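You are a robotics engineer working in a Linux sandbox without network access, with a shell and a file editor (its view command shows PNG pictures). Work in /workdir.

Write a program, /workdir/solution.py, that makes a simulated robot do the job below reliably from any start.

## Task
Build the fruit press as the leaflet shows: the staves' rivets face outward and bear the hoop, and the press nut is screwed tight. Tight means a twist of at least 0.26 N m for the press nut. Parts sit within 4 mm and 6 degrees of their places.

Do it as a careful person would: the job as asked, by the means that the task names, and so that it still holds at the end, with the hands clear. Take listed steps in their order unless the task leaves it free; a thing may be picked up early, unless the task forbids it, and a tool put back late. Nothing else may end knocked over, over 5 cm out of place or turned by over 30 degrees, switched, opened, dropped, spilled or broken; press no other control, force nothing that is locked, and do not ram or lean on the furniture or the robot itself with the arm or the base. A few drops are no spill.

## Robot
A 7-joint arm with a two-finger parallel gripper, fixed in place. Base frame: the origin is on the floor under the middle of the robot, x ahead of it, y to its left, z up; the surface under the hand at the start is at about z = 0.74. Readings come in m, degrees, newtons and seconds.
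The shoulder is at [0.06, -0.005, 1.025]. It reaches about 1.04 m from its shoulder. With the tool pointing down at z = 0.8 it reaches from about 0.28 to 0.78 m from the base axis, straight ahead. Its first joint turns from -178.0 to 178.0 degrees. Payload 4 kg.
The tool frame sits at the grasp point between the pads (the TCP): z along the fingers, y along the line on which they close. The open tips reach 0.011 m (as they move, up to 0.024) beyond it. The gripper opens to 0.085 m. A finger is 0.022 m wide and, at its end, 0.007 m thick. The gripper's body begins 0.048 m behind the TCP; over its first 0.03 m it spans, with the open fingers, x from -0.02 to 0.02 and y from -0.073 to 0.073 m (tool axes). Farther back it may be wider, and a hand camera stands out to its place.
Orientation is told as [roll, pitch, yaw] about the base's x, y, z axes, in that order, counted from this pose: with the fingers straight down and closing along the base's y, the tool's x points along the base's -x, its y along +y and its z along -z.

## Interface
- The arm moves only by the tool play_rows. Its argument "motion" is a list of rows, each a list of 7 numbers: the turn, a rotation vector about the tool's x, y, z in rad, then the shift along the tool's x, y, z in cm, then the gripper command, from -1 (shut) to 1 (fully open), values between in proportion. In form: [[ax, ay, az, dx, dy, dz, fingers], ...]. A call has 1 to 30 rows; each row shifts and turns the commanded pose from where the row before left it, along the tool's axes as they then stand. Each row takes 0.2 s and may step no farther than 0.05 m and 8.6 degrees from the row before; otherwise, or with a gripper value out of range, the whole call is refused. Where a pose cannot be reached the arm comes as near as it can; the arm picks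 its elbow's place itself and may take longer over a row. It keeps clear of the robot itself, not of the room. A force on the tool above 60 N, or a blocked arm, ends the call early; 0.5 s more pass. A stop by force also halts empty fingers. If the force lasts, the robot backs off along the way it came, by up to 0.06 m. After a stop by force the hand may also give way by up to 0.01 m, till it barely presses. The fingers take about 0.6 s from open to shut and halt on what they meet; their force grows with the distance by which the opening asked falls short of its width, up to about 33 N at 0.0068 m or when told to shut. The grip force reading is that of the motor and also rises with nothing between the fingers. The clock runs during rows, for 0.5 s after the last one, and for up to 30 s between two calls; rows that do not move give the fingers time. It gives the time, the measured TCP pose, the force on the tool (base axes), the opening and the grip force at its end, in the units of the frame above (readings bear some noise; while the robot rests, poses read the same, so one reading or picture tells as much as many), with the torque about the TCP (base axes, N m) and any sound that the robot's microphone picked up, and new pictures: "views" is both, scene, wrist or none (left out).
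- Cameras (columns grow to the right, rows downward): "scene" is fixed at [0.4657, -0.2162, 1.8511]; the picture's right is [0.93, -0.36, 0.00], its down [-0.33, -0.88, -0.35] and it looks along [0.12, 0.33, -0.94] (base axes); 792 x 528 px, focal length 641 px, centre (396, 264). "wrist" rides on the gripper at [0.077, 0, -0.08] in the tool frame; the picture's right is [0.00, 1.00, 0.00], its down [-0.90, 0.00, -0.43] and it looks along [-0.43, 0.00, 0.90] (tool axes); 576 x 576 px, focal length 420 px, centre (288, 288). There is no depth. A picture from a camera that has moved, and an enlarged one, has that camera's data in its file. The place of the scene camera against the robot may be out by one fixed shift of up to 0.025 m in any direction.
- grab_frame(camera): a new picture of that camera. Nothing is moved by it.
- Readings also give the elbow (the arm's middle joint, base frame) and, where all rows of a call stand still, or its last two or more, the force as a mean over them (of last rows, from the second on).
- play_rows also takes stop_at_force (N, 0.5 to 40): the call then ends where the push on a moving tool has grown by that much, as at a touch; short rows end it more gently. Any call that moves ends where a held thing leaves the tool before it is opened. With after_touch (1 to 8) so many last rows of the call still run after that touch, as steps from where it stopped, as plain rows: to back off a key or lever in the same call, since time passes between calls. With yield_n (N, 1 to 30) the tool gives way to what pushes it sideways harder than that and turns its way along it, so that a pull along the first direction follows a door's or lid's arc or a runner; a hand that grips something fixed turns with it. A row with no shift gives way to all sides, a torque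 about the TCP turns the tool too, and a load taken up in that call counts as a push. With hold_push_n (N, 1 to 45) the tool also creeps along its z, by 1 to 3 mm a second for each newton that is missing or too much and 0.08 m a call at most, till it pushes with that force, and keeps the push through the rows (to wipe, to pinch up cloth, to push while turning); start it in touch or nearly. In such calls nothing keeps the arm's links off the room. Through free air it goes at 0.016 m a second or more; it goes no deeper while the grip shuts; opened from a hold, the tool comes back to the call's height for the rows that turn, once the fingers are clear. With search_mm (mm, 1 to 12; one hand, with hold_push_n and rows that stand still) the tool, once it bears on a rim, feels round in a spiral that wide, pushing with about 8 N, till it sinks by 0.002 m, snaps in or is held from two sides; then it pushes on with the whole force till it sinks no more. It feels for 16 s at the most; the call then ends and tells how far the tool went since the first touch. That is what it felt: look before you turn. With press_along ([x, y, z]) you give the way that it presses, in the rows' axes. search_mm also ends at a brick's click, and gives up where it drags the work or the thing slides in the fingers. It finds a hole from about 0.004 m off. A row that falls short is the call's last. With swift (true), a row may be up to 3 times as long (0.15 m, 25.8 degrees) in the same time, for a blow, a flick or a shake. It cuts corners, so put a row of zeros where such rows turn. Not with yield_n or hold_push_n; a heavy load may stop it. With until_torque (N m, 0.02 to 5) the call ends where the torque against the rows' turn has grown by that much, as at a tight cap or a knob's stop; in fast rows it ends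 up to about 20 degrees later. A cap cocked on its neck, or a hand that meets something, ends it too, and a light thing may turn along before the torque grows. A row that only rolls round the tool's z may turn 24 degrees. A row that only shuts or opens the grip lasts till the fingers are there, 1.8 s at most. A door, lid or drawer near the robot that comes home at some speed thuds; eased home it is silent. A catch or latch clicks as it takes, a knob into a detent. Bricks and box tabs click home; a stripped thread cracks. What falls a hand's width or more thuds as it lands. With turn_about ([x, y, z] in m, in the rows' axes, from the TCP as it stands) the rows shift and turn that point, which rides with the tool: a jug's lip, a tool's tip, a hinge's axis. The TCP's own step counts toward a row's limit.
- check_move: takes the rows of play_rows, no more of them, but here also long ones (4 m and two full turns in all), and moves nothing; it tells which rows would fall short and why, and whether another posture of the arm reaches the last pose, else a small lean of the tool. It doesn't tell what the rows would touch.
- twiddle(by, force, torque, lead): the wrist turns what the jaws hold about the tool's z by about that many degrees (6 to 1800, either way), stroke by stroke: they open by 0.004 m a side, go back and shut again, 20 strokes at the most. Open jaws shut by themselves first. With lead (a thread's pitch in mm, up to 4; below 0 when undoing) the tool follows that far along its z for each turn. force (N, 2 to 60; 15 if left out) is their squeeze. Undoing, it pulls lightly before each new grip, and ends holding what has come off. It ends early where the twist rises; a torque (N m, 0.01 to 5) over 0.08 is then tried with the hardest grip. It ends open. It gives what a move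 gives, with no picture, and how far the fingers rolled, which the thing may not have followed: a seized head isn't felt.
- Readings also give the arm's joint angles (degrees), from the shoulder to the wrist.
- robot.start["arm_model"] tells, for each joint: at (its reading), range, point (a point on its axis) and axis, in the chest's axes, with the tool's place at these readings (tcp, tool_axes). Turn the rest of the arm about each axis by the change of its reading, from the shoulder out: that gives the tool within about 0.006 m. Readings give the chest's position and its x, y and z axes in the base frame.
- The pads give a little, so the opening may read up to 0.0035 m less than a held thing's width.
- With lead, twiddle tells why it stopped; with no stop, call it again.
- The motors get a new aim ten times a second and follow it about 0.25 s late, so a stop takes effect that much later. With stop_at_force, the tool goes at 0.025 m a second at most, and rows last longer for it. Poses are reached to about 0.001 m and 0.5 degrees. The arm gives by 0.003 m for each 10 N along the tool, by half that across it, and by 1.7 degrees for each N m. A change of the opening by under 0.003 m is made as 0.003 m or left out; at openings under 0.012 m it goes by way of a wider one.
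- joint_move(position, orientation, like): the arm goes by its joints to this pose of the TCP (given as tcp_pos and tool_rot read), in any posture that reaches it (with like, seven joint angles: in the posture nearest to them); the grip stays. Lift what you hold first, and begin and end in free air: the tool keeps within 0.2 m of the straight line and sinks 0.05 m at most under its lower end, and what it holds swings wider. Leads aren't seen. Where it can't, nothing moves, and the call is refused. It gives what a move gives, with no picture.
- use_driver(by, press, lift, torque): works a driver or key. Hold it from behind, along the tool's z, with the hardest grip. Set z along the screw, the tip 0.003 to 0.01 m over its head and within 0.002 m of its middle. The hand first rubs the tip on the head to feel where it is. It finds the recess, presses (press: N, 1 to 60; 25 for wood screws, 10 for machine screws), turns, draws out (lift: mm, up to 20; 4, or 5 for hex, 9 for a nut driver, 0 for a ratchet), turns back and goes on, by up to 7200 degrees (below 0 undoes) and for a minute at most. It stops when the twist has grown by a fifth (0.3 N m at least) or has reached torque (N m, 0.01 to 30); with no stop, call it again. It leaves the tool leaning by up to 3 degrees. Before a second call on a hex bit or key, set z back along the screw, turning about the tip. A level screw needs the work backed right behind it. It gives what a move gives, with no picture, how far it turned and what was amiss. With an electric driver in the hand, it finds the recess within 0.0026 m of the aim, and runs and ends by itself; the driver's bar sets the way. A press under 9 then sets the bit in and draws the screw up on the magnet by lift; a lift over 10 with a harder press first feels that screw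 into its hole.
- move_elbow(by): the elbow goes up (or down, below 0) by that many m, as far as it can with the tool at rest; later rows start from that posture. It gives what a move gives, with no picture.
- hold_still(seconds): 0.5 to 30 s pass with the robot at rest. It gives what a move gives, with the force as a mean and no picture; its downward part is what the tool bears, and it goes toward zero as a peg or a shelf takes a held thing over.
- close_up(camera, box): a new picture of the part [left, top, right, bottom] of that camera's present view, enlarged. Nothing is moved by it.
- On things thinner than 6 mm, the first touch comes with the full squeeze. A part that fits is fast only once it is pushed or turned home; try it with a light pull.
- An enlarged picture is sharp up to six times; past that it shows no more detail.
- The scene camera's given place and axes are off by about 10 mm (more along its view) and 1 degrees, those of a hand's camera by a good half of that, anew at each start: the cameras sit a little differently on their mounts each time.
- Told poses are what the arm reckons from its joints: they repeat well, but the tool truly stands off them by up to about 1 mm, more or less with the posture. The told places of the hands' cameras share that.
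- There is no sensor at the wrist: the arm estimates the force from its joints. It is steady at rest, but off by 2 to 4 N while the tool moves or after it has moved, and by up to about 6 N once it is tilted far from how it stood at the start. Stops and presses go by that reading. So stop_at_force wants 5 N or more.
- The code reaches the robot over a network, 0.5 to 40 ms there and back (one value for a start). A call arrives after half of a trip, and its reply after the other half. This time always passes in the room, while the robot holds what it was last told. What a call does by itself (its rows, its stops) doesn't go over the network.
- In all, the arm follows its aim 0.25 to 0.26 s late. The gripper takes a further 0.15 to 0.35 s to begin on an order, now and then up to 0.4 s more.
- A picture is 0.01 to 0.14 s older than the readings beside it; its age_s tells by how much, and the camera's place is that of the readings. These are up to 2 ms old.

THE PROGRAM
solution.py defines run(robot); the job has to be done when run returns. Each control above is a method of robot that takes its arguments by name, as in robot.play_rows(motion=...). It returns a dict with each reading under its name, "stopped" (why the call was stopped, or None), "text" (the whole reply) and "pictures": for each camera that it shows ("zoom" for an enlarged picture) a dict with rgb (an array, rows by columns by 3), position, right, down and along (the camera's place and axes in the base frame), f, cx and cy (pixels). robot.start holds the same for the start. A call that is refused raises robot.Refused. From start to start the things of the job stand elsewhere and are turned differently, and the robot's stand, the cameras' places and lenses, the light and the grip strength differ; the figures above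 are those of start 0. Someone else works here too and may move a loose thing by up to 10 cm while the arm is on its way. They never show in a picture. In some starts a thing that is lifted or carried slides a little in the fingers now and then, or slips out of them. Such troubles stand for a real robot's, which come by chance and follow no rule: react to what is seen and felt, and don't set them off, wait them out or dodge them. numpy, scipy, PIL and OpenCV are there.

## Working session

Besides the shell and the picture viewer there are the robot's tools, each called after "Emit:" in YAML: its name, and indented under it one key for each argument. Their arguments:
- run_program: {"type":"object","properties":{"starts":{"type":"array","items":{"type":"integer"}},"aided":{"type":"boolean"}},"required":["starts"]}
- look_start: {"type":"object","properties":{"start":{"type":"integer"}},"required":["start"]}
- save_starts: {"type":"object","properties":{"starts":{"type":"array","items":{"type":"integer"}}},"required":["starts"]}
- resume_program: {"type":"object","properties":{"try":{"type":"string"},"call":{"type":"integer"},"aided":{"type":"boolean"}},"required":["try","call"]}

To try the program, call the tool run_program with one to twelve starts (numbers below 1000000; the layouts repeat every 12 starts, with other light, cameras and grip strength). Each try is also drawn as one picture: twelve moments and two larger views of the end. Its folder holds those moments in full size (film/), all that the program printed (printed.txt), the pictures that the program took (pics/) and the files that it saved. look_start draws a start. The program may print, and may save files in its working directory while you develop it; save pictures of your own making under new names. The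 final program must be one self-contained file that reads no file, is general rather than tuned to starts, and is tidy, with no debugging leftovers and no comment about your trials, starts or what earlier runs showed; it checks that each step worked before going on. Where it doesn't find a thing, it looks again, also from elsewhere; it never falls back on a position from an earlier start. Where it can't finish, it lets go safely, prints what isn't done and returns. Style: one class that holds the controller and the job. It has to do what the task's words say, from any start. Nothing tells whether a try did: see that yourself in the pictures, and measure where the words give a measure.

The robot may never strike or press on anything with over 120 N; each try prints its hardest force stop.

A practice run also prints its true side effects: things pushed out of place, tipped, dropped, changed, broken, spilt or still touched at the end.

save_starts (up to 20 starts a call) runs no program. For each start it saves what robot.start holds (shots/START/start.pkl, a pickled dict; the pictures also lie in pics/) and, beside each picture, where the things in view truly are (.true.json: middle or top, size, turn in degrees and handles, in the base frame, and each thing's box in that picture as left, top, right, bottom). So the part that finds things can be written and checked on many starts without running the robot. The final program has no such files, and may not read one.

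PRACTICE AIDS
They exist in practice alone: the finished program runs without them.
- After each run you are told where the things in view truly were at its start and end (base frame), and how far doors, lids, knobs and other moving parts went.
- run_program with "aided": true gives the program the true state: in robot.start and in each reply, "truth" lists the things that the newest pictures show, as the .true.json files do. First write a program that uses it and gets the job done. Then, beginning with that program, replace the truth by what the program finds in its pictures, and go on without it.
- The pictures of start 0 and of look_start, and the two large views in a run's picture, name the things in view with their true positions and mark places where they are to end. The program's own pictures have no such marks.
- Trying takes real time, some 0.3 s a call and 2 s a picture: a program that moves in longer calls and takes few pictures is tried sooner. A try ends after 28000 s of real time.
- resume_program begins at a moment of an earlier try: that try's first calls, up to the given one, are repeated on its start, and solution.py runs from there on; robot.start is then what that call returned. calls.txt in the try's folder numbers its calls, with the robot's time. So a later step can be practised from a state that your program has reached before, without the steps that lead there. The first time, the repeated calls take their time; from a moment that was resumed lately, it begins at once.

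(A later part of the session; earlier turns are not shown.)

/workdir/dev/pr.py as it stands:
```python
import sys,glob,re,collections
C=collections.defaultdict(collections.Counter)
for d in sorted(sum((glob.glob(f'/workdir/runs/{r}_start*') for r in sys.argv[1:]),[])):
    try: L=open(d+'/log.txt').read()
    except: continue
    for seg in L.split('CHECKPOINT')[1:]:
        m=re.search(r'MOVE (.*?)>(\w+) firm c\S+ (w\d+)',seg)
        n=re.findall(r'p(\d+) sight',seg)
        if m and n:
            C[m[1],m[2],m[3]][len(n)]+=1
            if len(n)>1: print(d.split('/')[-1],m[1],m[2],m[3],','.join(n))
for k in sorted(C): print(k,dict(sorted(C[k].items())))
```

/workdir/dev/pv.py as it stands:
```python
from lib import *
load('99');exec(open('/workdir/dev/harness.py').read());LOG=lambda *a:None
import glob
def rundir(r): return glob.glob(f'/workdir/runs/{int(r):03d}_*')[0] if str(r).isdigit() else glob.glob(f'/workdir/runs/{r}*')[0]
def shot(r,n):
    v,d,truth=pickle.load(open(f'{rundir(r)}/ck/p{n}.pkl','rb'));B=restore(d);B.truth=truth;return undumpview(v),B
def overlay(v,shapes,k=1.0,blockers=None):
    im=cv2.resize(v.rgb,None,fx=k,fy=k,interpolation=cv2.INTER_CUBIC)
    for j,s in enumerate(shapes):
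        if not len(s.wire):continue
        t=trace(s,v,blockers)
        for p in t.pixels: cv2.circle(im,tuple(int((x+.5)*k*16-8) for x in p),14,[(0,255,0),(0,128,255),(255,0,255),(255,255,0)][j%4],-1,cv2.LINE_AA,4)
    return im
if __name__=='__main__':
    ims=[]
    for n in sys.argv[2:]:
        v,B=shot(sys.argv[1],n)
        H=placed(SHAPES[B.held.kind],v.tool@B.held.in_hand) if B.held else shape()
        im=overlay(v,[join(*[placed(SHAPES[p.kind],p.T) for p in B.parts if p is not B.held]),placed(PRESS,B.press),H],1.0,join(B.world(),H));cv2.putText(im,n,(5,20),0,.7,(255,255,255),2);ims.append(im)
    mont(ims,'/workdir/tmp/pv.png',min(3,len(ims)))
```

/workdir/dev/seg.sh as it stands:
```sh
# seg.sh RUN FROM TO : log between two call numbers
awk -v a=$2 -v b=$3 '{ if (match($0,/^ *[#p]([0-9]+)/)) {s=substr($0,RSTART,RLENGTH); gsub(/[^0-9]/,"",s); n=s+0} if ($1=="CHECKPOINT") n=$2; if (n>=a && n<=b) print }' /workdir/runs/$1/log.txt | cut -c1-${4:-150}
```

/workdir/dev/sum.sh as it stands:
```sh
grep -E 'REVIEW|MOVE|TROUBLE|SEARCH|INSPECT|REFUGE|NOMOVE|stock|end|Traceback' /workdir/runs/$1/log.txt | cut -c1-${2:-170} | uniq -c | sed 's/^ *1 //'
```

```bash
cd /workdir; sh dev/seg.sh 029_start55 455 480 | uniq -c | cut -c1-170; echo; sh dev/seg.sh 029_start71 560 640 | cut -c1-130 | head -70; cat dev/pv2.py
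```

```text
      1    #455 r2 stop_a=10 t654.4 F[-2.5, 2.1, 3.9] Mz0.08 w8.8 z0.9152  
      1   bring 4.0 -> [0.0, -0.0, -0.1] [0.2, -0.1, 4.1]
      1    #456 r12 stop_a=7 t656.7 F[-0.8, 1.5, 2.5] Mz0.17 w8.8 z0.9136 stopped in row 9: the force on the tool changed by as much as was aske 
      1   bring -7.0 -> [-0.2, 0.1, -0.1] [0.3, 0.0, 2.5]
      1    #457 r1  t657.8 F[-1.0, 0.7, 2.3] Mz0.12 w17.7 z0.9134  
      1    #458 r3  t658.9 F[-2.2, -1.0, 1.7] Mz0.09 w17.7 z0.9328  
      1    #459 r2  t659.9 F[-1.0, -0.3, 1.4] Mz0.07 w17.7 z0.9811  
      1   p461 confirm stave credit 0.59 [0.1, 0.0, 0.3] [0.0, -0.1, 0.1] [ 2.5 -5.  -5.  -2. ]
      1 CHECKPOINT 461  clock 660.9 real 1005 cpu 84 rss 575 {'play': 555, 'hold': 79, 'grab': 61, 'clos': 4}
      1 MOVE stave>flat firm c2.4 w30 g7 l30/64 sure True to [-220.0, -80.0, -46.1] from [-328.7, 4.5, -3.0]
      1    #462 r27  t669.5 F[-3.2, 0.7, 4.4] Mz-0.17 w43.5 z0.8704  
      1   p464 confirm stave credit 0.72 [-0.1, 0.0, -0.0] [0.3, 0.7, 0.1] [ 0.  -5.  -5.  -3.5]
      1    #465 r3  t671.6 F[-3.0, -0.8, 2.7] Mz0.06 w43.5 z0.8345  
      1    #466 r5 stop_a=8 t673.3 F[-2.3, -1.0, 2.7] Mz0.1 w43.5 z0.816  
      1    #467 r5 stop_a=6 t674.8 F[0.0, -0.9, 2.3] Mz0.14 w43.5 z0.809  
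      1    #468 r1  t676.6 F[0.5, -1.1, 3.1] Mz0.2 w29.9 z0.8092  
      1    #469 r4 stop_a=20 t678.0 F[-2.2, 0.3, 0.5] Mz-0.05 w29.9 z0.8219  
      1    #470 r3  t679.1 F[-3.8, 0.1, 2.4] Mz-0.07 w29.9 z0.853  
      1    #471 r30  t685.7 F[-4.3, 1.1, 2.7] Mz0.14 w29.9 z0.8339  
      1    #472 r3  t686.8 F[-4.7, 0.5, 2.6] Mz0.34 w29.9 z0.8181  
      1   p474 hold credit 0.71 [0.0, -4.0, -0.0] [4.6, -0.0, 2.8]
      1 TROUBLE 474 RuntimeError('the stave has slid too far in the fingers')
      1 CHECKPOINT 474  clock 687.8 real 1033 cpu 85 rss 575 {'play': 579, 'hold': 80, 'grab': 62, 'clos': 4}
      1 TROUBLE 474 RuntimeError('there is nowhere to put the stave down')
      1 CHECKPOINT 474  clock 687.8 real 1034 cpu 86 rss 575 {'play': 579, 'hold': 80, 'grab': 62, 'clos': 4}
      1 TROUBLE 474 RuntimeError('there is nowhere to put the stave down')
      1 CHECKPOINT 474  clock 687.8 real 1035 cpu 87 rss 575 {'play': 579, 'hold': 80, 'grab': 62, 'clos': 4}
      1 TROUBLE 474 RuntimeError('there is nowhere to put the stave down')
      1 CHECKPOINT 474  clock 687.8 real 1036 cpu 89 rss 575 {'play': 579, 'hold': 80, 'grab': 62, 'clos': 4}
      1 TROUBLE 474 RuntimeError('there is nowhere to put the stave down')
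      1 CHECKPOINT 474  clock 687.8 real 1037 cpu 90 rss 575 {'play': 579, 'hold': 80, 'grab': 62, 'clos': 4}
      1 TROUBLE 474 RuntimeError('there is nowhere to put the stave down')
      1 CHECKPOINT 474  clock 687.8 real 1039 cpu 91 rss 575 {'play': 579, 'hold': 80, 'grab': 62, 'clos': 4}
      1 TROUBLE 474 RuntimeError('there is nowhere to put the stave down')
      1 CHECKPOINT 474  clock 687.8 real 1040 cpu 92 rss 575 {'play': 579, 'hold': 80, 'grab': 62, 'clos': 4}
      1 TROUBLE 474 RuntimeError('there is nowhere to put the stave down')
      1 CHECKPOINT 474  clock 687.8 real 1041 cpu 93 rss 575 {'play': 579, 'hold': 80, 'grab': 62, 'clos': 4}
      1 TROUBLE 474 RuntimeError('there is nowhere to put the stave down')
      1 CHECKPOINT 474  clock 687.8 real 1042 cpu 95 rss 575 {'play': 579, 'hold': 80, 'grab': 62, 'clos': 4}
      1 TROUBLE 474 RuntimeError('there is nowhere to put the stave down')
      1 CHECKPOINT 474  clock 687.8 real 1043 cpu 96 rss 575 {'play': 579, 'hold': 80, 'grab': 62, 'clos': 4}
      1 TROUBLE 474 RuntimeError('there is nowhere to put the stave down')
      1 CHECKPOINT 474  clock 687.8 real 1045 cpu 97 rss 575 {'play': 579, 'hold': 80, 'grab': 62, 'clos': 4}
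      1 TROUBLE 474 RuntimeError('there is nowhere to put the stave down')
      1 CHECKPOINT 474  clock 687.8 real 1046 cpu 98 rss 575 {'play': 579, 'hold': 80, 'grab': 62, 'clos': 4}
      1 TROUBLE 474 RuntimeError('there is nowhere to put the stave down')
      1 CHECKPOINT 474  clock 687.8 real 1047 cpu 100 rss 575 {'play': 579, 'hold': 80, 'grab': 62, 'clos': 4}
      1 TROUBLE 474 RuntimeError('there is nowhere to put the stave down')
      1 CHECKPOINT 474  clock 687.8 real 1048 cpu 101 rss 575 {'play': 579, 'hold': 80, 'grab': 62, 'clos': 4}
      1 TROUBLE 474 RuntimeError('there is nowhere to put the stave down')
      1 CHECKPOINT 474  clock 687.8 real 1050 cpu 102 rss 575 {'play': 579, 'hold': 80, 'grab': 62, 'clos': 4}
      1 TROUBLE 474 RuntimeError('there is nowhere to put the stave down')
      1 CHECKPOINT 474  clock 687.8 real 1053 cpu 103 rss 575 {'play': 579, 'hold': 80, 'grab': 62, 'clos': 4}
      1 TROUBLE 474 RuntimeError('there is nowhere to put the stave down')
      1 CHECKPOINT 474  clock 687.8 real 1055 cpu 105 rss 575 {'play': 579, 'hold': 80, 'grab': 62, 'clos': 4}
      1 TROUBLE 474 RuntimeError('there is nowhere to put the stave down')
      1 CHECKPOINT 474  clock 687.8 real 1056 cpu 106 rss 575 {'play': 579, 'hold': 80, 'grab': 62, 'clos': 4}
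      1 TROUBLE 474 RuntimeError('there is nowhere to put the stave down')
      1 CHECKPOINT 474  clock 687.8 real 1057 cpu 107 rss 575 {'play': 579, 'hold': 80, 'grab': 62, 'clos': 4}
      1 TROUBLE 474 RuntimeError('there is nowhere to put the stave down')
      1 CHECKPOINT 474  clock 687.8 real 1059 cpu 109 rss 575 {'play': 579, 'hold': 80, 'grab': 62, 'clos': 4}
      1 TROUBLE 474 RuntimeError('there is nowhere to put the stave down')
      1 CHECKPOINT 474  clock 687.8 real 1060 cpu 110 rss 575 {'play': 579, 'hold': 80, 'grab': 62, 'clos': 4}
      1 TROUBLE 474 RuntimeError('there is nowhere to put the stave down')
      1 CHECKPOINT 474  clock 687.8 real 1061 cpu 111 rss 575 {'play': 579, 'hold': 80, 'grab': 62, 'clos': 4}
      1 TROUBLE 474 RuntimeError('there is nowhere to put the stave down')
      1 CHECKPOINT 474  clock 687.8 real 1063 cpu 112 rss 575 {'play': 579, 'hold': 80, 'grab': 62, 'clos': 4}
      1 TROUBLE 474 RuntimeError('there is nowhere to put the stave down')
      1 CHECKPOINT 474  clock 687.8 real 1064 cpu 114 rss 575 {'play': 579, 'hold': 80, 'grab': 62, 'clos': 4}
      1 TROUBLE 474 RuntimeError('there is nowhere to put the stave down')
      1 CHECKPOINT 474  clock 687.8 real 1065 cpu 115 rss 575 {'play': 579, 'hold': 80, 'grab': 62, 'clos': 4}
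      1 TROUBLE 474 RuntimeError('there is nowhere to put the stave down')
      1 CHECKPOINT 474  clock 687.8 real 1067 cpu 116 rss 575 {'play': 579, 'hold': 80, 'grab': 62, 'clos': 4}
      1 TROUBLE 474 RuntimeError('there is nowhere to put the stave down')
      1 CHECKPOINT 474  clock 687.8 real 1068 cpu 118 rss 575 {'play': 579, 'hold': 80, 'grab': 62, 'clos': 4}
      1 TROUBLE 474 RuntimeError('there is nowhere to put the stave down')
      1 CHECKPOINT 474  clock 687.8 real 1069 cpu 119 rss 575 {'play': 579, 'hold': 80, 'grab': 62, 'clos': 4}
      1 TROUBLE 474 RuntimeError('there is nowhere to put the stave down')
      1 CHECKPOINT 474  clock 687.8 real 1070 cpu 120 rss 575 {'play': 579, 'hold': 80, 'grab': 62, 'clos': 4}
      1 TROUBLE 474 RuntimeError('there is nowhere to put the stave down')
      1 CHECKPOINT 474  clock 687.8 real 1072 cpu 121 rss 575 {'play': 579, 'hold': 80, 'grab': 62, 'clos': 4}
      1 TROUBLE 474 RuntimeError('there is nowhere to put the stave down')
      1 CHECKPOINT 474  clock 687.8 real 1073 cpu 123 rss 575 {'play': 579, 'hold': 80, 'grab': 62, 'clos': 4}
      1 TROUBLE 474 RuntimeError('there is nowhere to put the stave down')
      1 CHECKPOINT 474  clock 687.8 real 1074 cpu 124 rss 575 {'play': 579, 'hold': 80, 'grab': 62, 'clos': 4}
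      1 TROUBLE 474 RuntimeError('there is nowhere to put the stave down')
      1 CHECKPOINT 474  clock 687.8 real 1076 cpu 125 rss 575 {'play': 579, 'hold': 80, 'grab': 62, 'clos': 4}
      1 TROUBLE 474 RuntimeError('there is nowhere to put the stave down')
      1 CHECKPOINT 474  clock 687.8 real 1077 cpu 127 rss 575 {'play': 579, 'hold': 80, 'grab': 62, 'clos': 4}
      1 TROUBLE 474 RuntimeError('there is nowhere to put the stave down')
      1 CHECKPOINT 474  clock 687.8 real 1078 cpu 128 rss 575 {'play': 579, 'hold': 80, 'grab': 62, 'clos': 4}
      1 TROUBLE 474 RuntimeError('there is nowhere to put the stave down')
      1 CHECKPOINT 474  clock 687.8 real 1080 cpu 129 rss 575 {'play': 579, 'hold': 80, 'grab': 62, 'clos': 4}
      1 TROUBLE 474 RuntimeError('there is nowhere to put the stave down')
      1 CHECKPOINT 474  clock 687.8 real 1081 cpu 130 rss 575 {'play': 579, 'hold': 80, 'grab': 62, 'clos': 4}
      1 TROUBLE 474 RuntimeError('there is nowhere to put the stave down')
      1 CHECKPOINT 474  clock 687.8 real 1082 cpu 132 rss 575 {'play': 579, 'hold': 80, 'grab': 62, 'clos': 4}
      1 TROUBLE 474 RuntimeError('there is nowhere to put the stave down')
      1 CHECKPOINT 474  clock 687.8 real 1084 cpu 133 rss 575 {'play': 579, 'hold': 80, 'grab': 62, 'clos': 4}
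      1 TROUBLE 474 RuntimeError('there is nowhere to put the stave down')
      1 CHECKPOINT 474  clock 687.8 real 1085 cpu 134 rss 575 {'play': 579, 'hold': 80, 'grab': 62, 'clos': 4}
      1 TROUBLE 474 RuntimeError('there is nowhere to put the stave down')
      1 CHECKPOINT 474  clock 687.8 real 1087 cpu 135 rss 575 {'play': 579, 'hold': 80, 'grab': 62, 'clos': 4}
      1 TROUBLE 474 RuntimeError('there is nowhere to put the stave down')
      1 CHECKPOINT 474  clock 687.8 real 1090 cpu 137 rss 575 {'play': 579, 'hold': 80, 'grab': 62, 'clos': 4}
      1 TROUBLE 474 RuntimeError('there is nowhere to put the stave down')
      1 CHECKPOINT 474  clock 687.8 real 1092 cpu 138 rss 575 {'play': 579, 'hold': 80, 'grab': 62, 'clos': 4}
      1 TROUBLE 474 RuntimeError('there is nowhere to put the stave down')
      1 CHECKPOINT 474  clock 687.8 real 1093 cpu 139 rss 575 {'play': 579, 'hold': 80, 'grab': 62, 'clos': 4}
      1 TROUBLE 474 RuntimeError('there is nowhere to put the stave down')
      1 CHECKPOINT 474  clock 687.8 real 1095 cpu 140 rss 575 {'play': 579, 'hold': 80, 'grab': 62, 'clos': 4}
      1 TROUBLE 474 RuntimeError('there is nowhere to put the stave down')
      1 CHECKPOINT 474  clock 687.8 real 1096 cpu 142 rss 575 {'play': 579, 'hold': 80, 'grab': 62, 'clos': 4}
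      1 TROUBLE 474 RuntimeError('there is nowhere to put the stave down')
      1 CHECKPOINT 474  clock 687.8 real 1097 cpu 143 rss 575 {'play': 579, 'hold': 80, 'grab': 62, 'clos': 4}
      1 TROUBLE 474 RuntimeError('there is nowhere to put the stave down')
      1 CHECKPOINT 474  clock 687.8 real 1098 cpu 144 rss 575 {'play': 579, 'hold': 80, 'grab': 62, 'clos': 4}
      1 TROUBLE 474 RuntimeError('there is nowhere to put the stave down')
      1 CHECKPOINT 474  clock 687.8 real 1100 cpu 145 rss 575 {'play': 579, 'hold': 80, 'grab': 62, 'clos': 4}
      1 TROUBLE 474 RuntimeError('there is nowhere to put the stave down')
      1 CHECKPOINT 474  clock 687.8 real 1101 cpu 147 rss 575 {'play': 579, 'hold': 80, 'grab': 62, 'clos': 4}
      1 TROUBLE 474 RuntimeError('there is nowhere to put the stave down')
      1 CHECKPOINT 474  clock 687.8 real 1102 cpu 148 rss 575 {'play': 579, 'hold': 80, 'grab': 62, 'clos': 4}
      1 TROUBLE 474 RuntimeError('there is nowhere to put the stave down')
      1 CHECKPOINT 474  clock 687.8 real 1103 cpu 149 rss 575 {'play': 579, 'hold': 80, 'grab': 62, 'clos': 4}
      1 TROUBLE 474 RuntimeError('there is nowhere to put the stave down')
      1 CHECKPOINT 474  clock 687.8 real 1105 cpu 150 rss 575 {'play': 579, 'hold': 80, 'grab': 62, 'clos': 4}
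      1 TROUBLE 474 RuntimeError('there is nowhere to put the stave down')
      1 CHECKPOINT 474  clock 687.8 real 1106 cpu 152 rss 575 {'play': 579, 'hold': 80, 'grab': 62, 'clos': 4}
      1 TROUBLE 474 RuntimeError('there is nowhere to put the stave down')
      1 CHECKPOINT 474  clock 687.8 real 1107 cpu 153 rss 575 {'play': 579, 'hold': 80, 'grab': 62, 'clos': 4}
      1 TROUBLE 474 RuntimeError('there is nowhere to put the stave down')
      1 CHECKPOINT 474  clock 687.8 real 1109 cpu 154 rss 575 {'play': 579, 'hold': 80, 'grab': 62, 'clos': 4}
      1 TROUBLE 474 RuntimeError('there is nowhere to put the stave down')
      1 CHECKPOINT 474  clock 687.8 real 1110 cpu 155 rss 575 {'play': 579, 'hold': 80, 'grab': 62, 'clos': 4}
      1 TROUBLE 474 RuntimeError('there is nowhere to put the stave down')
      1 CHECKPOINT 474  clock 687.8 real 1111 cpu 157 rss 575 {'play': 579, 'hold': 80, 'grab': 62, 'clos': 4}
      1 TROUBLE 474 RuntimeError('there is nowhere to put the stave down')
      1 CHECKPOINT 474  clock 687.8 real 1112 cpu 158 rss 575 {'play': 579, 'hold': 80, 'grab': 62, 'clos': 4}
      1 TROUBLE 474 RuntimeError('there is nowhere to put the stave down')
      1 CHECKPOINT 474  clock 687.8 real 1114 cpu 159 rss 575 {'play': 579, 'hold': 80, 'grab': 62, 'clos': 4}
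      1 TROUBLE 474 RuntimeError('there is nowhere to put the stave down')
      1 CHECKPOINT 474  clock 687.8 real 1115 cpu 160 rss 575 {'play': 579, 'hold': 80, 'grab': 62, 'clos': 4}
      1 TROUBLE 474 RuntimeError('there is nowhere to put the stave down')
      1 CHECKPOINT 474  clock 687.8 real 1116 cpu 161 rss 575 {'play': 579, 'hold': 80, 'grab': 62, 'clos': 4}
      1 TROUBLE 474 RuntimeError('there is nowhere to put the stave down')
      1 CHECKPOINT 474  clock 687.8 real 1117 cpu 163 rss 575 {'play': 579, 'hold': 80, 'grab': 62, 'clos': 4}
      1 TROUBLE 474 RuntimeError('there is nowhere to put the stave down')
      1 CHECKPOINT 474  clock 687.8 real 1119 cpu 164 rss 575 {'play': 579, 'hold': 80, 'grab': 62, 'clos': 4}
      1 TROUBLE 474 RuntimeError('there is nowhere to put the stave down')
      1 CHECKPOINT 474  clock 687.8 real 1120 cpu 165 rss 575 {'play': 579, 'hold': 80, 'grab': 62, 'clos': 4}
      1 TROUBLE 474 RuntimeError('there is nowhere to put the stave down')
      1 CHECKPOINT 474  clock 687.8 real 1121 cpu 166 rss 575 {'play': 579, 'hold': 80, 'grab': 62, 'clos': 4}
      1 TROUBLE 474 RuntimeError('there is nowhere to put the stave down')
      1 CHECKPOINT 474  clock 687.8 real 1122 cpu 168 rss 575 {'play': 579, 'hold': 80, 'grab': 62, 'clos': 4}
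      1 TROUBLE 474 RuntimeError('there is nowhere to put the stave down')
      1 CHECKPOINT 474  clock 687.8 real 1124 cpu 169 rss 575 {'play': 579, 'hold': 80, 'grab': 62, 'clos': 4}
      1 TROUBLE 474 RuntimeError('there is nowhere to put the stave down')
      1 CHECKPOINT 474  clock 687.8 real 1125 cpu 170 rss 575 {'play': 579, 'hold': 80, 'grab': 62, 'clos': 4}
      1 TROUBLE 474 RuntimeError('there is nowhere to put the stave down')
      1 CHECKPOINT 474  clock 687.8 real 1126 cpu 172 rss 575 {'play': 579, 'hold': 80, 'grab': 62, 'clos': 4}
      1 TROUBLE 474 RuntimeError('there is nowhere to put the stave down')
      1 CHECKPOINT 474  clock 687.8 real 1127 cpu 173 rss 575 {'play': 579, 'hold': 80, 'grab': 62, 'clos': 4}
      1 TROUBLE 474 RuntimeError('there is nowhere to put the stave down')
      1 CHECKPOINT 474  clock 687.8 real 1129 cpu 174 rss 575 {'play': 579, 'hold': 80, 'grab': 62, 'clos': 4}
< truncated lines 166-187 >
... 4}
      1 TROUBLE 474 RuntimeError('there is nowhere to put the stave down')
      1 CHECKPOINT 474  clock 687.8 real 1145 cpu 189 rss 575 {'play': 579, 'hold': 80, 'grab': 62, 'clos': 4}
      1 TROUBLE 474 RuntimeError('there is nowhere to put the stave down')
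      1 CHECKPOINT 474  clock 687.8 real 1146 cpu 191 rss 575 {'play': 579, 'hold': 80, 'grab': 62, 'clos': 4}
      1 TROUBLE 474 RuntimeError('there is nowhere to put the stave down')
      1 CHECKPOINT 474  clock 687.8 real 1148 cpu 192 rss 575 {'play': 579, 'hold': 80, 'grab': 62, 'clos': 4}
      1 TROUBLE 474 RuntimeError('there is nowhere to put the stave down')
      1 CHECKPOINT 474  clock 687.8 real 1149 cpu 193 rss 575 {'play': 579, 'hold': 80, 'grab': 62, 'clos': 4}
      1 TROUBLE 474 RuntimeError('there is nowhere to put the stave down')
      1 CHECKPOINT 474  clock 687.8 real 1150 cpu 195 rss 575 {'play': 579, 'hold': 80, 'grab': 62, 'clos': 4}
      1 TROUBLE 474 RuntimeError('there is nowhere to put the stave down')
      1 CHECKPOINT 474  clock 687.8 real 1152 cpu 196 rss 575 {'play': 579, 'hold': 80, 'grab': 62, 'clos': 4}
      1 TROUBLE 474 RuntimeError('there is nowhere to put the stave down')
      1 CHECKPOINT 474  clock 687.8 real 1153 cpu 197 rss 575 {'play': 579, 'hold': 80, 'grab': 62, 'clos': 4}
      1 TROUBLE 474 RuntimeError('there is nowhere to put the stave down')
      1 CHECKPOINT 474  clock 687.8 real 1154 cpu 198 rss 575 {'play': 579, 'hold': 80, 'grab': 62, 'clos': 4}
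      1 TROUBLE 474 RuntimeError('there is nowhere to put the stave down')
      1 CHECKPOINT 474  clock 687.8 real 1156 cpu 200 rss 575 {'play': 579, 'hold': 80, 'grab': 62, 'clos': 4}
      1 TROUBLE 474 RuntimeError('there is nowhere to put the stave down')
      1 CHECKPOINT 474  clock 687.8 real 1157 cpu 201 rss 575 {'play': 579, 'hold': 80, 'grab': 62, 'clos': 4}
      1 TROUBLE 474 RuntimeError('there is nowhere to put the stave down')
      1 CHECKPOINT 474  clock 687.8 real 1159 cpu 202 rss 575 {'play': 579, 'hold': 80, 'grab': 62, 'clos': 4}
      1 TROUBLE 474 RuntimeError('there is nowhere to put the stave down')
      1 CHECKPOINT 474  clock 687.8 real 1160 cpu 204 rss 575 {'play': 579, 'hold': 80, 'grab': 62, 'clos': 4}
      1 TROUBLE 474 RuntimeError('there is nowhere to put the stave down')
      1 CHECKPOINT 474  clock 687.8 real 1161 cpu 205 rss 575 {'play': 579, 'hold': 80, 'grab': 62, 'clos': 4}
      1 TROUBLE 474 RuntimeError('there is nowhere to put the stave down')
      1 CHECKPOINT 474  clock 687.8 real 1163 cpu 206 rss 575 {'play': 579, 'hold': 80, 'grab': 62, 'clos': 4}
      1 TROUBLE 474 RuntimeError('there is nowhere to put the stave down')
      1 CHECKPOINT 474  clock 687.8 real 1164 cpu 208 rss 575 {'play': 579, 'hold': 80, 'grab': 62, 'clos': 4}
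      1 TROUBLE 474 RuntimeError('there is nowhere to put the stave down')
      1 CHECKPOINT 474  clock 687.8 real 1165 cpu 209 rss 575 {'play': 579, 'hold': 80, 'grab': 62, 'clos': 4}
      1 TROUBLE 474 RuntimeError('there is nowhere to put the stave down')
      1 CHECKPOINT 474  clock 687.8 real 1167 cpu 210 rss 575 {'play': 579, 'hold': 80, 'grab': 62, 'clos': 4}
      1 TROUBLE 474 RuntimeError('there is nowhere to put the stave down')
      1 CHECKPOINT 474  clock 687.8 real 1168 cpu 212 rss 575 {'play': 579, 'hold': 80, 'grab': 62, 'clos': 4}
      1 TROUBLE 474 RuntimeError('there is nowhere to put the stave down')
      1 CHECKPOINT 474  clock 687.8 real 1169 cpu 213 rss 575 {'play': 579, 'hold': 80, 'grab': 62, 'clos': 4}
      1 TROUBLE 474 RuntimeError('there is nowhere to put the stave down')
      1 CHECKPOINT 474  clock 687.8 real 1171 cpu 214 rss 575 {'play': 579, 'hold': 80, 'grab': 62, 'clos': 4}
      1 TROUBLE 474 RuntimeError('there is nowhere to put the stave down')
      1 CHECKPOINT 474  clock 687.8 real 1172 cpu 216 rss 575 {'play': 579, 'hold': 80, 'grab': 62, 'clos': 4}
      1 TROUBLE 474 RuntimeError('there is nowhere to put the stave down')
      1 CHECKPOINT 474  clock 687.8 real 1173 cpu 217 rss 575 {'play': 579, 'hold': 80, 'grab': 62, 'clos': 4}
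      1 TROUBLE 474 RuntimeError('there is nowhere to put the stave down')
      1 CHECKPOINT 474  clock 687.8 real 1174 cpu 218 rss 575 {'play': 579, 'hold': 80, 'grab': 62, 'clos': 4}
      1 TROUBLE 474 RuntimeError('there is nowhere to put the stave down')
      1 CHECKPOINT 474  clock 687.8 real 1176 cpu 219 rss 575 {'play': 579, 'hold': 80, 'grab': 62, 'clos': 4}
      1 TROUBLE 474 RuntimeError('there is nowhere to put the stave down')
      1 CHECKPOINT 474  clock 687.8 real 1177 cpu 220 rss 575 {'play': 579, 'hold': 80, 'grab': 62, 'clos': 4}
      1 TROUBLE 474 RuntimeError('there is nowhere to put the stave down')
      1 CHECKPOINT 474  clock 687.8 real 1178 cpu 221 rss 575 {'play': 579, 'hold': 80, 'grab': 62, 'clos': 4}
      1 TROUBLE 474 RuntimeError('there is nowhere to put the stave down')
      1 CHECKPOINT 474  clock 687.8 real 1179 cpu 223 rss 575 {'play': 579, 'hold': 80, 'grab': 62, 'clos': 4}
      1 TROUBLE 474 RuntimeError('there is nowhere to put the stave down')
      1 CHECKPOINT 474  clock 687.8 real 1180 cpu 224 rss 575 {'play': 579, 'hold': 80, 'grab': 62, 'clos': 4}
      1 TROUBLE 474 RuntimeError('there is nowhere to put the stave down')
      1 CHECKPOINT 474  clock 687.8 real 1182 cpu 225 rss 575 {'play': 579, 'hold': 80, 'grab': 62, 'clos': 4}
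      1 TROUBLE 474 RuntimeError('there is nowhere to put the stave down')
      1 CHECKPOINT 474  clock 687.8 real 1183 cpu 226 rss 575 {'play': 579, 'hold': 80, 'grab': 62, 'clos': 4}
      1 TROUBLE 474 RuntimeError('there is nowhere to put the stave down')
      1 CHECKPOINT 474  clock 687.8 real 1184 cpu 227 rss 575 {'play': 579, 'hold': 80, 'grab': 62, 'clos': 4}
      1 TROUBLE 474 RuntimeError('there is nowhere to put the stave down')
      1 CHECKPOINT 474  clock 687.8 real 1185 cpu 228 rss 575 {'play': 579, 'hold': 80, 'grab': 62, 'clos': 4}
      1 TROUBLE 474 RuntimeError('there is nowhere to put the stave down')
      1 CHECKPOINT 474  clock 687.8 real 1186 cpu 229 rss 575 {'play': 579, 'hold': 80, 'grab': 62, 'clos': 4}
      1 TROUBLE 474 RuntimeError('there is nowhere to put the stave down')
      1 CHECKPOINT 474  clock 687.8 real 1187 cpu 230 rss 575 {'play': 579, 'hold': 80, 'grab': 62, 'clos': 4}
      1 TROUBLE 474 RuntimeError('there is nowhere to put the stave down')
      1 CHECKPOINT 474  clock 687.8 real 1188 cpu 231 rss 575 {'play': 579, 'hold': 80, 'grab': 62, 'clos': 4}
      1 TROUBLE 474 RuntimeError('there is nowhere to put the stave down')
      1 CHECKPOINT 474  clock 687.8 real 1189 cpu 232 rss 575 {'play': 579, 'hold': 80, 'grab': 62, 'clos': 4}
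      1 TROUBLE 474 RuntimeError('there is nowhere to put the stave down')
      1 CHECKPOINT 474  clock 687.8 real 1190 cpu 234 rss 575 {'play': 579, 'hold': 80, 'grab': 62, 'clos': 4}
      1 TROUBLE 474 RuntimeError('there is nowhere to put the stave down')
      1 CHECKPOINT 474  clock 687.8 real 1192 cpu 235 rss 575 {'play': 579, 'hold': 80, 'grab': 62, 'clos': 4}
      1 TROUBLE 474 RuntimeError('there is nowhere to put the stave down')
      1 CHECKPOINT 474  clock 687.8 real 1193 cpu 236 rss 575 {'play': 579, 'hold': 80, 'grab': 62, 'clos': 4}
      1 TROUBLE 474 RuntimeError('there is nowhere to put the stave down')
      1 CHECKPOINT 474  clock 687.8 real 1194 cpu 238 rss 575 {'play': 579, 'hold': 80, 'grab': 62, 'clos': 4}
      1 TROUBLE 474 RuntimeError('there is nowhere to put the stave down')
      1 CHECKPOINT 474  clock 687.8 real 1196 cpu 239 rss 575 {'play': 579, 'hold': 80, 'grab': 62, 'clos': 4}
      1 TROUBLE 474 RuntimeError('there is nowhere to put the stave down')
      1 CHECKPOINT 474  clock 687.8 real 1197 cpu 240 rss 575 {'play': 579, 'hold': 80, 'grab': 62, 'clos': 4}
      1 TROUBLE 474 RuntimeError('there is nowhere to put the stave down')
      1 CHECKPOINT 474  clock 687.8 real 1198 cpu 242 rss 575 {'play': 579, 'hold': 80, 'grab': 62, 'clos': 4}
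      1 TROUBLE 474 RuntimeError('there is nowhere to put the stave down')
      1 CHECKPOINT 474  clock 687.8 real 1200 cpu 243 rss 575 {'play': 579, 'hold': 80, 'grab': 62, 'clos': 4}
      1 TROUBLE 474 RuntimeError('there is nowhere to put the stave down')
      1 CHECKPOINT 474  clock 687.8 real 1201 cpu 244 rss 575 {'play': 579, 'hold': 80, 'grab': 62, 'clos': 4}
      1 TROUBLE 474 RuntimeError('there is nowhere to put the stave down')
      1 CHECKPOINT 474  clock 687.8 real 1202 cpu 245 rss 575 {'play': 579, 'hold': 80, 'grab': 62, 'clos': 4}
      1 TROUBLE 474 RuntimeError('there is nowhere to put the stave down')
      1 CHECKPOINT 474  clock 687.8 real 1204 cpu 247 rss 575 {'play': 579, 'hold': 80, 'grab': 62, 'clos': 4}
      1 TROUBLE 474 RuntimeError('there is nowhere to put the stave down')
      1 CHECKPOINT 474  clock 687.8 real 1205 cpu 248 rss 575 {'play': 579, 'hold': 80, 'grab': 62, 'clos': 4}
      1 TROUBLE 474 RuntimeError('there is nowhere to put the stave down')
      1 CHECKPOINT 474  clock 687.8 real 1206 cpu 249 rss 575 {'play': 579, 'hold': 80, 'grab': 62, 'clos': 4}
      1 TROUBLE 474 RuntimeError('there is nowhere to put the stave down')
      1 CHECKPOINT 474  clock 687.8 real 1208 cpu 251 rss 575 {'play': 579, 'hold': 80, 'grab': 62, 'clos': 4}
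      1 TROUBLE 474 RuntimeError('there is nowhere to put the stave down')
      1    #475 r30 stop_a=8 t720.7 F[-4.5, 0.2, 5.1] Mz0.35 w29.9 z0.7711 stopped in row 12: the force on the tool changed by as much as was ask 
      1    #476 r1  t721.9 F[-4.4, 0.4, 4.1] Mz0.34 w38.8 z0.771  
      1    #477 r3  t723.1 F[-2.8, -1.4, 1.1] Mz0.3 w38.8 z0.7796  
      1    #478 r2  t724.8 F[-2.1, 0.0, 1.0] Mz0.1 w38.8 z0.8012  
      1 CHECKPOINT 478 end clock 724.8 real 1246 cpu 252 rss 575 {'play': 616, 'hold': 80, 'grab': 62, 'clos': 4}

   #560 r2 stop_a=10 t754.0 F[-0.3, -0.3, 2.1] Mz0.13 w8.9 z0.9151  
  bring 4.0 -> [-0.2, 0.2, 0.0] [-0.1, -0.0, 3.9]
   #561 r11 stop_a=7 t756.2 F[0.4, -1.2, 2.2] Mz0.18 w8.9 z0.9114 stopped in row 8: the force on the tool changed by as much as wa
  bring -7.0 -> [0.2, -0.2, 0.1] [0.1, -0.1, 0.2]
   #562 r1  t757.3 F[0.5, -1.1, 1.9] Mz0.19 w17.5 z0.9114  
   #563 r3  t758.4 F[0.3, 0.4, 1.3] Mz-0.08 w17.5 z0.9316  
   #564 r2  t759.5 F[0.4, -0.7, 0.2] Mz-0.1 w17.5 z0.9795  
  p566 confirm stave credit 0.58 [-0.1, 0.2, 0.1] [0.1, 0.1, 0.0] [ 2.8 -5.  -5.  -2. ]
CHECKPOINT 566  clock 760.5 real 1093 cpu 103 rss 565 {'play': 647, 'hold': 92, 'grab': 66, 'clos': 4}
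MOVE stave>flat firm c1.9 w30 g7 l23/34 sure False to [-240.0, -80.0, -46.1] from [-310.2, 174.8, -54.4]
   #567 r13  t768.7 F[1.9, -1.0, 1.4] Mz0.04 w43.5 z0.8332  
  p569 confirm stave credit 0.73 [0.3, 0.5, -0.2] [0.1, 0.2, -0.5] [ 0. -5. -5.  0.]
   #570 r3  t771.0 F[1.0, -0.7, 0.5] Mz-0.06 w43.5 z0.7969  
   #571 r5 stop_a=8 t772.5 F[-0.1, -1.3, 3.5] Mz0.12 w43.5 z0.7759  
   #572 r5 stop_a=6 t774.0 F[0.2, -1.6, 2.0] Mz0.12 w43.5 z0.7685  
   #573 r1  t775.6 F[0.1, -1.5, 1.6] Mz0.13 w30.0 z0.769  
   #574 r4 stop_a=20 t776.9 F[0.9, -0.3, -0.2] Mz-0.15 w30.0 z0.781  
   #575 r3  t778.0 F[0.1, -1.1, 0.6] Mz-0.04 w30.0 z0.8135  
   #576 r18  t782.2 F[1.8, 0.4, 0.5] Mz0.14 w30.0 z0.8231  
  p578 hold credit 0.76 [-0.0, 0.1, 0.0] [0.9, 0.0, 0.5]
   #579 r2  t784.1 F[1.2, -0.6, 2.4] Mz0.16 w30.0 z0.8086  
  bring 30.0 -> [0.3, 0.2, 0.3] [-1.0, -0.5, 30.0]
   #580 r5 stop_a=8 t785.6 F[-1.7, -0.2, 6.1] Mz0.03 w30.0 z0.7858  
  bring 6.0 -> [-0.2, -0.3, -0.2] [-0.5, 1.0, 7.3]
   #581 r10 stop_a=5 t787.3 F[-0.8, -1.0, 3.0] Mz0.08 w30.0 z0.7831 stopped in row 6: the force on the tool changed by as much as 
  bring -7.0 -> [-0.0, -0.2, -0.3] [0.4, 0.6, 4.6]
   #582 r6  t789.0 F[0.1, -1.2, -0.1] Mz-0.11 w30.0 z0.8239  
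  bring 0.0 -> [0.1, 0.2, 0.1] [1.2, -0.2, 0.3]
TROUBLE 582 RuntimeError('the stave does not go in')
CHECKPOINT 582  clock 789.0 real 1120 cpu 103 rss 565 {'play': 671, 'hold': 93, 'grab': 67, 'clos': 4}
REFUGE flat [-240.0, -80.0, -46.1]
   #583 r27  t796.9 F[0.3, -0.4, 1.0] Mz0.14 w30.0 z0.8235  
  p585 hold credit 0.68 [-0.0, -0.1, 0.0] [-0.5, -0.0, -0.1]
   #586 r2  t799.4 F[-1.4, -0.3, 1.9] Mz0.16 w30.0 z0.8095  
  bring 30.0 -> [-0.3, 0.1, -0.1] [-0.2, 0.3, 30.7]
   #587 r5 stop_a=8 t800.9 F[-0.7, -0.1, 2.2] Mz0.08 w30.0 z0.784  
  bring 6.0 -> [-0.1, -0.3, 0.2] [-0.2, -1.0, 5.2]
   #588 r9 stop_a=5 t802.3 F[-1.7, -0.7, 2.4] Mz0.1 w30.0 z0.7826 stopped in row 5: the force on the tool changed by as much as wa
  bring -7.0 -> [0.1, -0.0, 0.2] [-0.0, -0.6, 3.8]
   #589 r6  t804.0 F[-0.9, -0.4, -0.4] Mz0.06 w30.0 z0.8238  
  bring 0.0 -> [0.2, -0.1, -0.1] [-0.7, 0.3, 0.0]
TROUBLE 589 RuntimeError('the stave does not go in')
CHECKPOINT 589  clock 804.0 real 1139 cpu 105 rss 565 {'play': 686, 'hold': 94, 'grab': 67, 'clos': 4}
REFUGE flat [-520.0, -100.0, -57.2]
   #590 r9  t808.0 F[0.9, -0.2, 1.7] Mz-0.19 w30.0 z0.8124  
  p592 hold credit 0.62 [-0.0, -0.1, 0.0] [-0.6, 0.0, -0.1]
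   #593 r2  t810.4 F[0.4, 0.8, 2.3] Mz-0.1 w30.0 z0.798  
  bring 30.0 -> [0.0, -0.2, 0.1] [-0.2, 0.2, 29.9]
   #594 r5 stop_a=8 t811.9 F[0.6, 0.0, 3.3] Mz-0.05 w30.0 z0.7737  
  bring 6.0 -> [0.1, 0.5, -0.4] [0.9, 0.4, 5.7]
   #595 r9 stop_a=5 t813.7 F[0.7, -0.6, 2.9] Mz0.04 w30.0 z0.7712 stopped in row 6: the force on the tool changed by as much as wa
  bring -7.0 -> [-0.1, 0.1, -0.2] [-0.7, 0.3, 3.2]
   #596 r6  t815.4 F[1.3, -0.6, 0.1] Mz-0.11 w30.0 z0.8135  
  bring 0.0 -> [-0.0, 0.2, -0.3] [0.5, -0.3, 0.5]
TROUBLE 596 RuntimeError('the stave does not go in')
CHECKPOINT 596  clock 815.4 real 1152 cpu 108 rss 565 {'play': 696, 'hold': 95, 'grab': 68, 'clos': 4}
REFUGE flat [-520.0, -100.0, -57.2]
   #597 r5  t818.3 F[-1.0, 0.2, -0.2] Mz-0.08 w30.0 z0.8134  
  p599 hold credit 0.64 [-0.0, 0.1, 0.0] [0.6, 0.0, 0.4]
   #600 r2  t820.8 F[-0.8, -0.8, 1.3] Mz-0.04 w30.0 z0.798  
  bring 30.0 -> [0.3, 0.1, 0.3] [-0.2, 0.0, 29.9]
   #601 r5 stop_a=8 t822.3 F[0.4, -1.4, 3.0] Mz0.15 w30.0 z0.7743  
  bring 6.0 -> [-0.1, -0.2, -0.2] [0.5, -0.4, 6.3]
   #602 r9 stop_a=5 t824.1 F[0.5, -2.1, 3.1] Mz0.18 w30.0 z0.7714 stopped in row 6: the force on the tool changed by as much as wa
  bring -7.0 -> [-0.1, -0.2, -0.2] [-0.4, 0.4, 3.4]
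   #603 r6  t825.8 F[0.6, -1.6, 1.2] Mz-0.02 w30.0 z0.8125  
  bring 0.0 -> [-0.3, 0.3, 0.2] [0.7, -0.1, -0.5]
TROUBLE 603 RuntimeError('the stave does not go in')
CHECKPOINT 603  clock 825.8 real 1164 cpu 110 rss 565 {'play': 705, 'hold': 96, 'grab': 68, 'clos': 4}
REFUGE flat [520.0, -80.0, -57.1]
from pv import *
ims=[]
for a in sys.argv[1:]:
  r,ns=a.split(':')
  for n in ns.split(','):
    v,B=shot(r,n)
    H=placed(SHAPES[B.held.kind],v.tool@B.held.in_hand) if B.held else shape()
    im=overlay(v,[join(*[placed(SHAPES[p.kind],p.T) for p in B.parts if p is not B.held]),placed(PRESS,B.press),H],1.0,join(B.world(),H));cv2.putText(im,str(n),(5,20),0,.7,(255,255,255),2);ims.append(im)
mont(ims,'/workdir/tmp/pv.png',min(4,len(ims)),0.8 if len(ims)>3 else 1)
```

```bash
cd /workdir; sed -i 's/| cut -c1-${4:-150}/| cut -c1-${4:-150} | head -${5:-50}/' dev/seg.sh; sh dev/seg.sh 029_start71 945 975 120 30; cd dev; python3 pv2.py 029_start55:474 029_start71:578,963 029_start71:635 2>&1 | tail -2; ls ../runs/029_start71/ck | grep -E '^p(63|96)' | tr '\n' ' '
```

```text
   #945 r11 stop_a=6 t1341.1 F[0.7, 0.4, 2.3] Mz0.03 w30.0 z0.8124  
  bring 7.0 -> [-0.2, 0.2, 0.1] [-0.1, 0.4, 6.9]
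   #946 r14 stop_a=7 t1344.1 F[1.3, 0.4, 4.1] Mz0.11 w30.0 z0.8036 stopped in row 12: the force on the tool changed by a
  bring -7.0 -> [0.1, -0.0, 0.0] [-0.4, -0.2, -1.8]
   #947 r1  t1345.0 F[1.0, 0.2, 3.6] Mz0.12 w38.9 z0.8034  
   #948 r3  t1346.1 F[1.9, 0.3, 2.0] Mz0.31 w38.9 z0.8137  
   #949 r2  t1347.2 F[0.7, -0.7, 0.1] Mz0.08 w38.9 z0.8383  
  p951 confirm stave credit 0.72 [0.9, -0.9, 0.1] [-0.5, -0.0, -0.1] [ 5.  0.  0. -5.]
CHECKPOINT 951  clock 1348.2 real 1805 cpu 176 rss 565 {'play': 1188, 'hold': 150, 'grab': 103, 'clos': 4}
MOVE stave>press firm c1.8 w9 g7 l15/15 sure True to [-36.1, 49.8, 33.0] from [-217.3, 94.6, -3.1]
   #952 r16  t1352.3 F[-0.7, -2.0, 2.3] Mz0.01 w22.7 z0.946  
  p954 confirm stave credit 0.57 [-0.1, 0.1, 0.2] [0.6, 0.8, -0.0] [ 5.  0.  0. -5.]
   #955 r3  t1355.2 F[-0.3, -2.3, 3.0] Mz0.01 w22.7 z0.9075  
   #956 r5 stop_a=8 t1356.8 F[2.0, -2.5, 2.3] Mz-0.09 w22.7 z0.8852  
   #957 r4 stop_a=6 t1358.0 F[0.9, -2.7, 2.2] Mz-0.18 w22.7 z0.8783  
   #958 r1  t1359.2 F[1.0, -2.6, 2.2] Mz-0.18 w9.2 z0.8783  
   #959 r4 stop_a=20 t1360.5 F[1.0, -2.7, -0.3] Mz-0.21 w9.2 z0.891  
   #960 r3  t1361.6 F[2.2, -1.0, -0.5] Mz-0.17 w9.2 z0.9228  
   #961 r22  t1366.6 F[0.2, -0.8, 1.8] Mz-0.1 w9.2 z1.05  
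  p963 hold credit 0.50 [0.0, 0.1, -0.0] [0.2, -0.1, -0.1]
TROUBLE 963 RuntimeError('the stave has slid too far in the fingers')
CHECKPOINT 963  clock 1367.6 real 1825 cpu 177 rss 565 {'play': 1204, 'hold': 152, 'grab': 104, 'clos': 4}
REFUGE flat [300.0, -40.0, 0.1]
   #964 r11  t1372.3 F[0.8, 0.4, 1.9] Mz-0.16 w9.2 z0.9273  
   #965 r2 stop_a=8 t1373.5 F[0.2, -0.9, 1.4] Mz0.17 w9.2 z0.9106  
  bring 30.0 -> [-0.2, -0.1, 0.2] [0.7, 0.0, 29.4]
   #966 r5 stop_a=8 t1375.0 F[-1.1, -1.3, 1.0] Mz0.16 w8.9 z0.8878  
  bring 6.0 -> [0.2, 0.3, -0.0] [-0.7, 0.7, 6.5]
   #967 r10 stop_a=5 t1377.6 F[-0.6, -0.7, 2.6] Mz0.04 w8.9 z0.8779 stopped in row 10: the force on the tool changed by 
  bring -7.0 -> [0.2, 0.2, -0.1] [-0.2, 0.4, -3.4]
p635.pkl p639.pkl p963.pkl 
```

```bash
cd /workdir/dev; python3 pv2.py 029_start55:474 029_start71:578,963
```

```text
(no output)
```

View /workdir/tmp/pv.png

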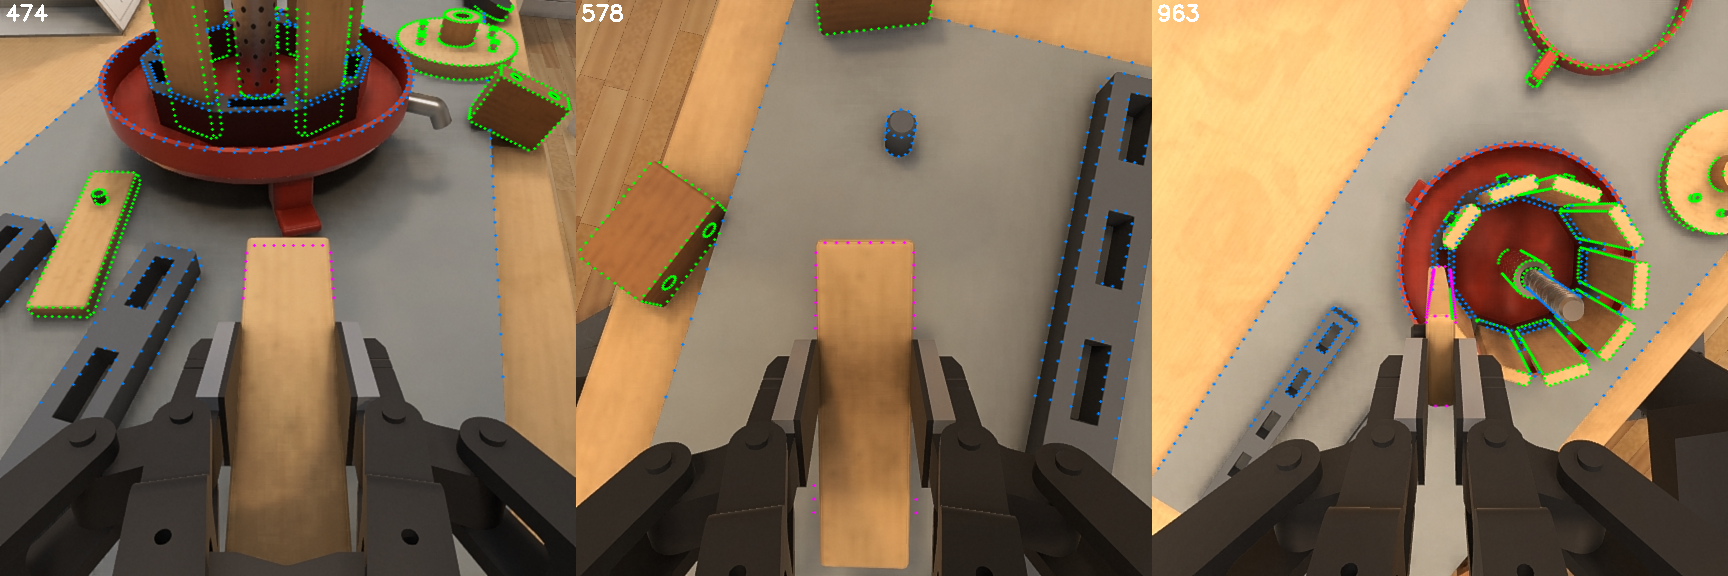

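```bash
cd /workdir; for s in 51 56 57 58; do echo "== $s"; sh dev/sum.sh 029_start$s 135 | grep -B1 -A2 TROUBLE | grep -v '^--' | head -24; done; cd dev; python3 pr.py 029; for s in 51 56 57 58 71; do grep -A14 "^SCREW" ../runs/029_start$s/log.txt | grep -E "until" | awk '{printf "%s/%s/%s ", $(NF-0), $(NF-2), $(NF-3)}' | tr -d 'zM]' | cut -c1-330; echo; grep "hold Mz" ../runs/029_start$s/log.txt | tail -3 | tr '\n' ' '; echo; done
```

```text
== 51
MOVE stave>flat firm c2.2 w30 g7 l9/11 sure False to [-240.0, -80.0, -46.1] from [-397.3, 43.2, -49.2]
TROUBLE 746 RuntimeError('the stave has slipped out of the fingers')
SEARCH stave 0 [-397.6, 43.2, -4.3]
  stock s764 6 views; new [('stave', 0.7, [-403, 43, -50], 0, 0)] lacking {}
MOVE stave>flat firm c2.6 w30 g7 l23/64 sure True to [-520.0, -120.0, -57.1] from [-328.7, 10.6, -3.5]
TROUBLE 967 RuntimeError('the stave is not where it was')
SEARCH stave 0 [-520.0, -120.0, -60.1]
  stock s988 5 views; new [('stave', 0.66, [-521, -120, -61], 0, 0)] lacking {}
== 56
MOVE block>press firm c2.5 w22 g7 l35/30 sure True to [1.4, -32.1, 93.0] from [-200.8, -180.7, -42.1]
TROUBLE 886 RuntimeError('the block is not where it was')
SEARCH block 0 [-200.8, -180.7, -42.1]
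  stock s904 6 views; new [('block', 0.82, [-198, -177, -43], 1, 0)] lacking {}
== 57
MOVE stave>rack firm c2.7 w30 g7 l29/60 sure False to [-385.0, 95.0, -3.0] from [-273.0, -44.5, -47.8]
TROUBLE 281 RuntimeError('the stave has slipped out of the fingers')
SEARCH stave 0 [-272.7, -45.1, -2.0]
  stock s300 6 views; new [('stave', 0.77, [-278, -40, -49], 0, 0)] lacking {}
MOVE stave>rack firm c1.6 w30 g7 l4/0 sure False to [-385.0, 5.0, -3.0] from [-384.8, 92.2, -3.1]
TROUBLE 766 RuntimeError('the stave does not go in')
REFUGE flat [-180.0, -100.0, -46.1]
MOVE stave>rack firm c2.5 w30 g7 l26/60 sure False to [-385.0, 95.0, -3.0] from [-179.5, -99.4, -49.2]
MOVE thrust disc>press firm c1.1 w58 g7 l2/15 sure True to [-0.0, 0.0, 117.0] from [307.7, -180.4, -55.7]
TROUBLE 1375 RuntimeError('the thrust disc has slipped out of the fingers')
SEARCH thrust disc 0 [249.6, -95.1, 106.0]
  stock s1393 6 views; new [('thrus', 0.85, [255, -111, -52], 1, 0)] lacking {}
== 58
MOVE stave>rack firm c1.9 w9 g7 l15/15 sure False to [-161.0, 5.0, -3.0] from [-329.0, 95.0, -3.0]
TROUBLE 353 RuntimeError('the stave is not where it was')
SEARCH stave 0 [-161.0, 5.0, -3.0]
  stock s371 6 views; new [('stave', 0.82, [-160, 4, -3], 0, 0)] lacking {}
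029_start57 stave rack w30 754,761
029_start71 stave rack w30 507,516,525
('block', 'press', 'w22') {1: 1}
('block', 'press', 'w54') {1: 9}
('drain tube', 'press', 'w26') {1: 6}
('hoop', 'press', 'w12') {1: 5}
('plate', 'press', 'w32') {1: 5}
('press nut', 'press', 'w10') {1: 1}
('press nut', 'press', 'w32') {1: 4}
('stave', 'press', 'w30') {1: 25}
('stave', 'press', 'w9') {1: 31}
('stave', 'rack', 'w30') {1: 58, 2: 1, 3: 1}
('stave', 'rack', 'w9') {1: 6}
('thrust disc', 'press', 'w58') {1: 5}
('washer', 'press', 'w36') {1: 5}
0.9774/0.16/8.5 0.9778/0.16/8.7 0.977/0.25/10.0 0.9754/0.24/5.3 0.9749/0.12/9.0 0.9734/0.27/7.2 0.9734/0.22/1.8 0.9727/0.15/0.4 0.971/0.1/-0.1 0.9707/0.2/0.1 0.9701/0.16/-0.2 0.9684/0.17/-3.2 p/the/asked; 

   hold Mz 0.41    hold Mz 0.43    hold Mz 0.67 
0.9786/0.0/7.7 0.9778/-0.06/7.2 0.9758/0.09/7.9 0.9752/0.17/10.1 0.974/0.05/7.5 0.9727/0.12/8.5 0.973/0.02/-0.6 0.972/-0.03/-2.1 0.9706/0.03/-0.1 0.97/0.13/-1.5 0.9686/0.08/-0.7 0.9682/0.01/-5.9 p/the/asked; 

   hold Mz 0.41    hold Mz 0.47    hold Mz 0.88 
0.9789/0.15/5.4 0.9778/0.23/6.6 0.9766/0.09/8.2 0.9758/0.25/9.7 0.9742/0.21/6.9 0.9744/0.08/7.3 0.9726/0.08/10.3 0.9725/0.13/1.1 0.9714/0.16/2.9 0.9705/0.2/2.1 0.9701/0.03/2.7 0.9693/0.07/2.8 commanded/asked;/amount 

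   hold Mz 0.65    hold Mz -0.49    hold Mz -0.43 
0.9781/-0.02/10.8 0.9782/-0.08/8.7 0.9766/0.06/8.9 0.9754/-0.02/8.4 0.9746/0.01/6.0 0.9739/-0.04/7.5 0.9736/0.07/6.8 0.9723/0.04/-2.2 0.9712/-0.1/-2.0 0.9698/0.01/-0.4 0.9697/0.08/-1.0 0.9686/0.17/-2.6 p/the/asked; 

   hold Mz 0.42    hold Mz 0.74    hold Mz -0.46 
0.9787/0.04/9.7 0.9781/0.05/9.1 0.9763/0.12/6.3 0.9759/0.07/8.1 0.9748/0.13/8.3 0.9741/0.18/8.5 0.9727/0.01/1.9 0.9716/0.04/1.3 0.9708/-0.01/-1.6 0.97/0.0/-0.1 0.9687/-0.01/1.9 0.9687/0.08/-1.5 p/the/asked; 

   hold Mz 0.42    hold Mz 0.58    hold Mz 0.74 
```

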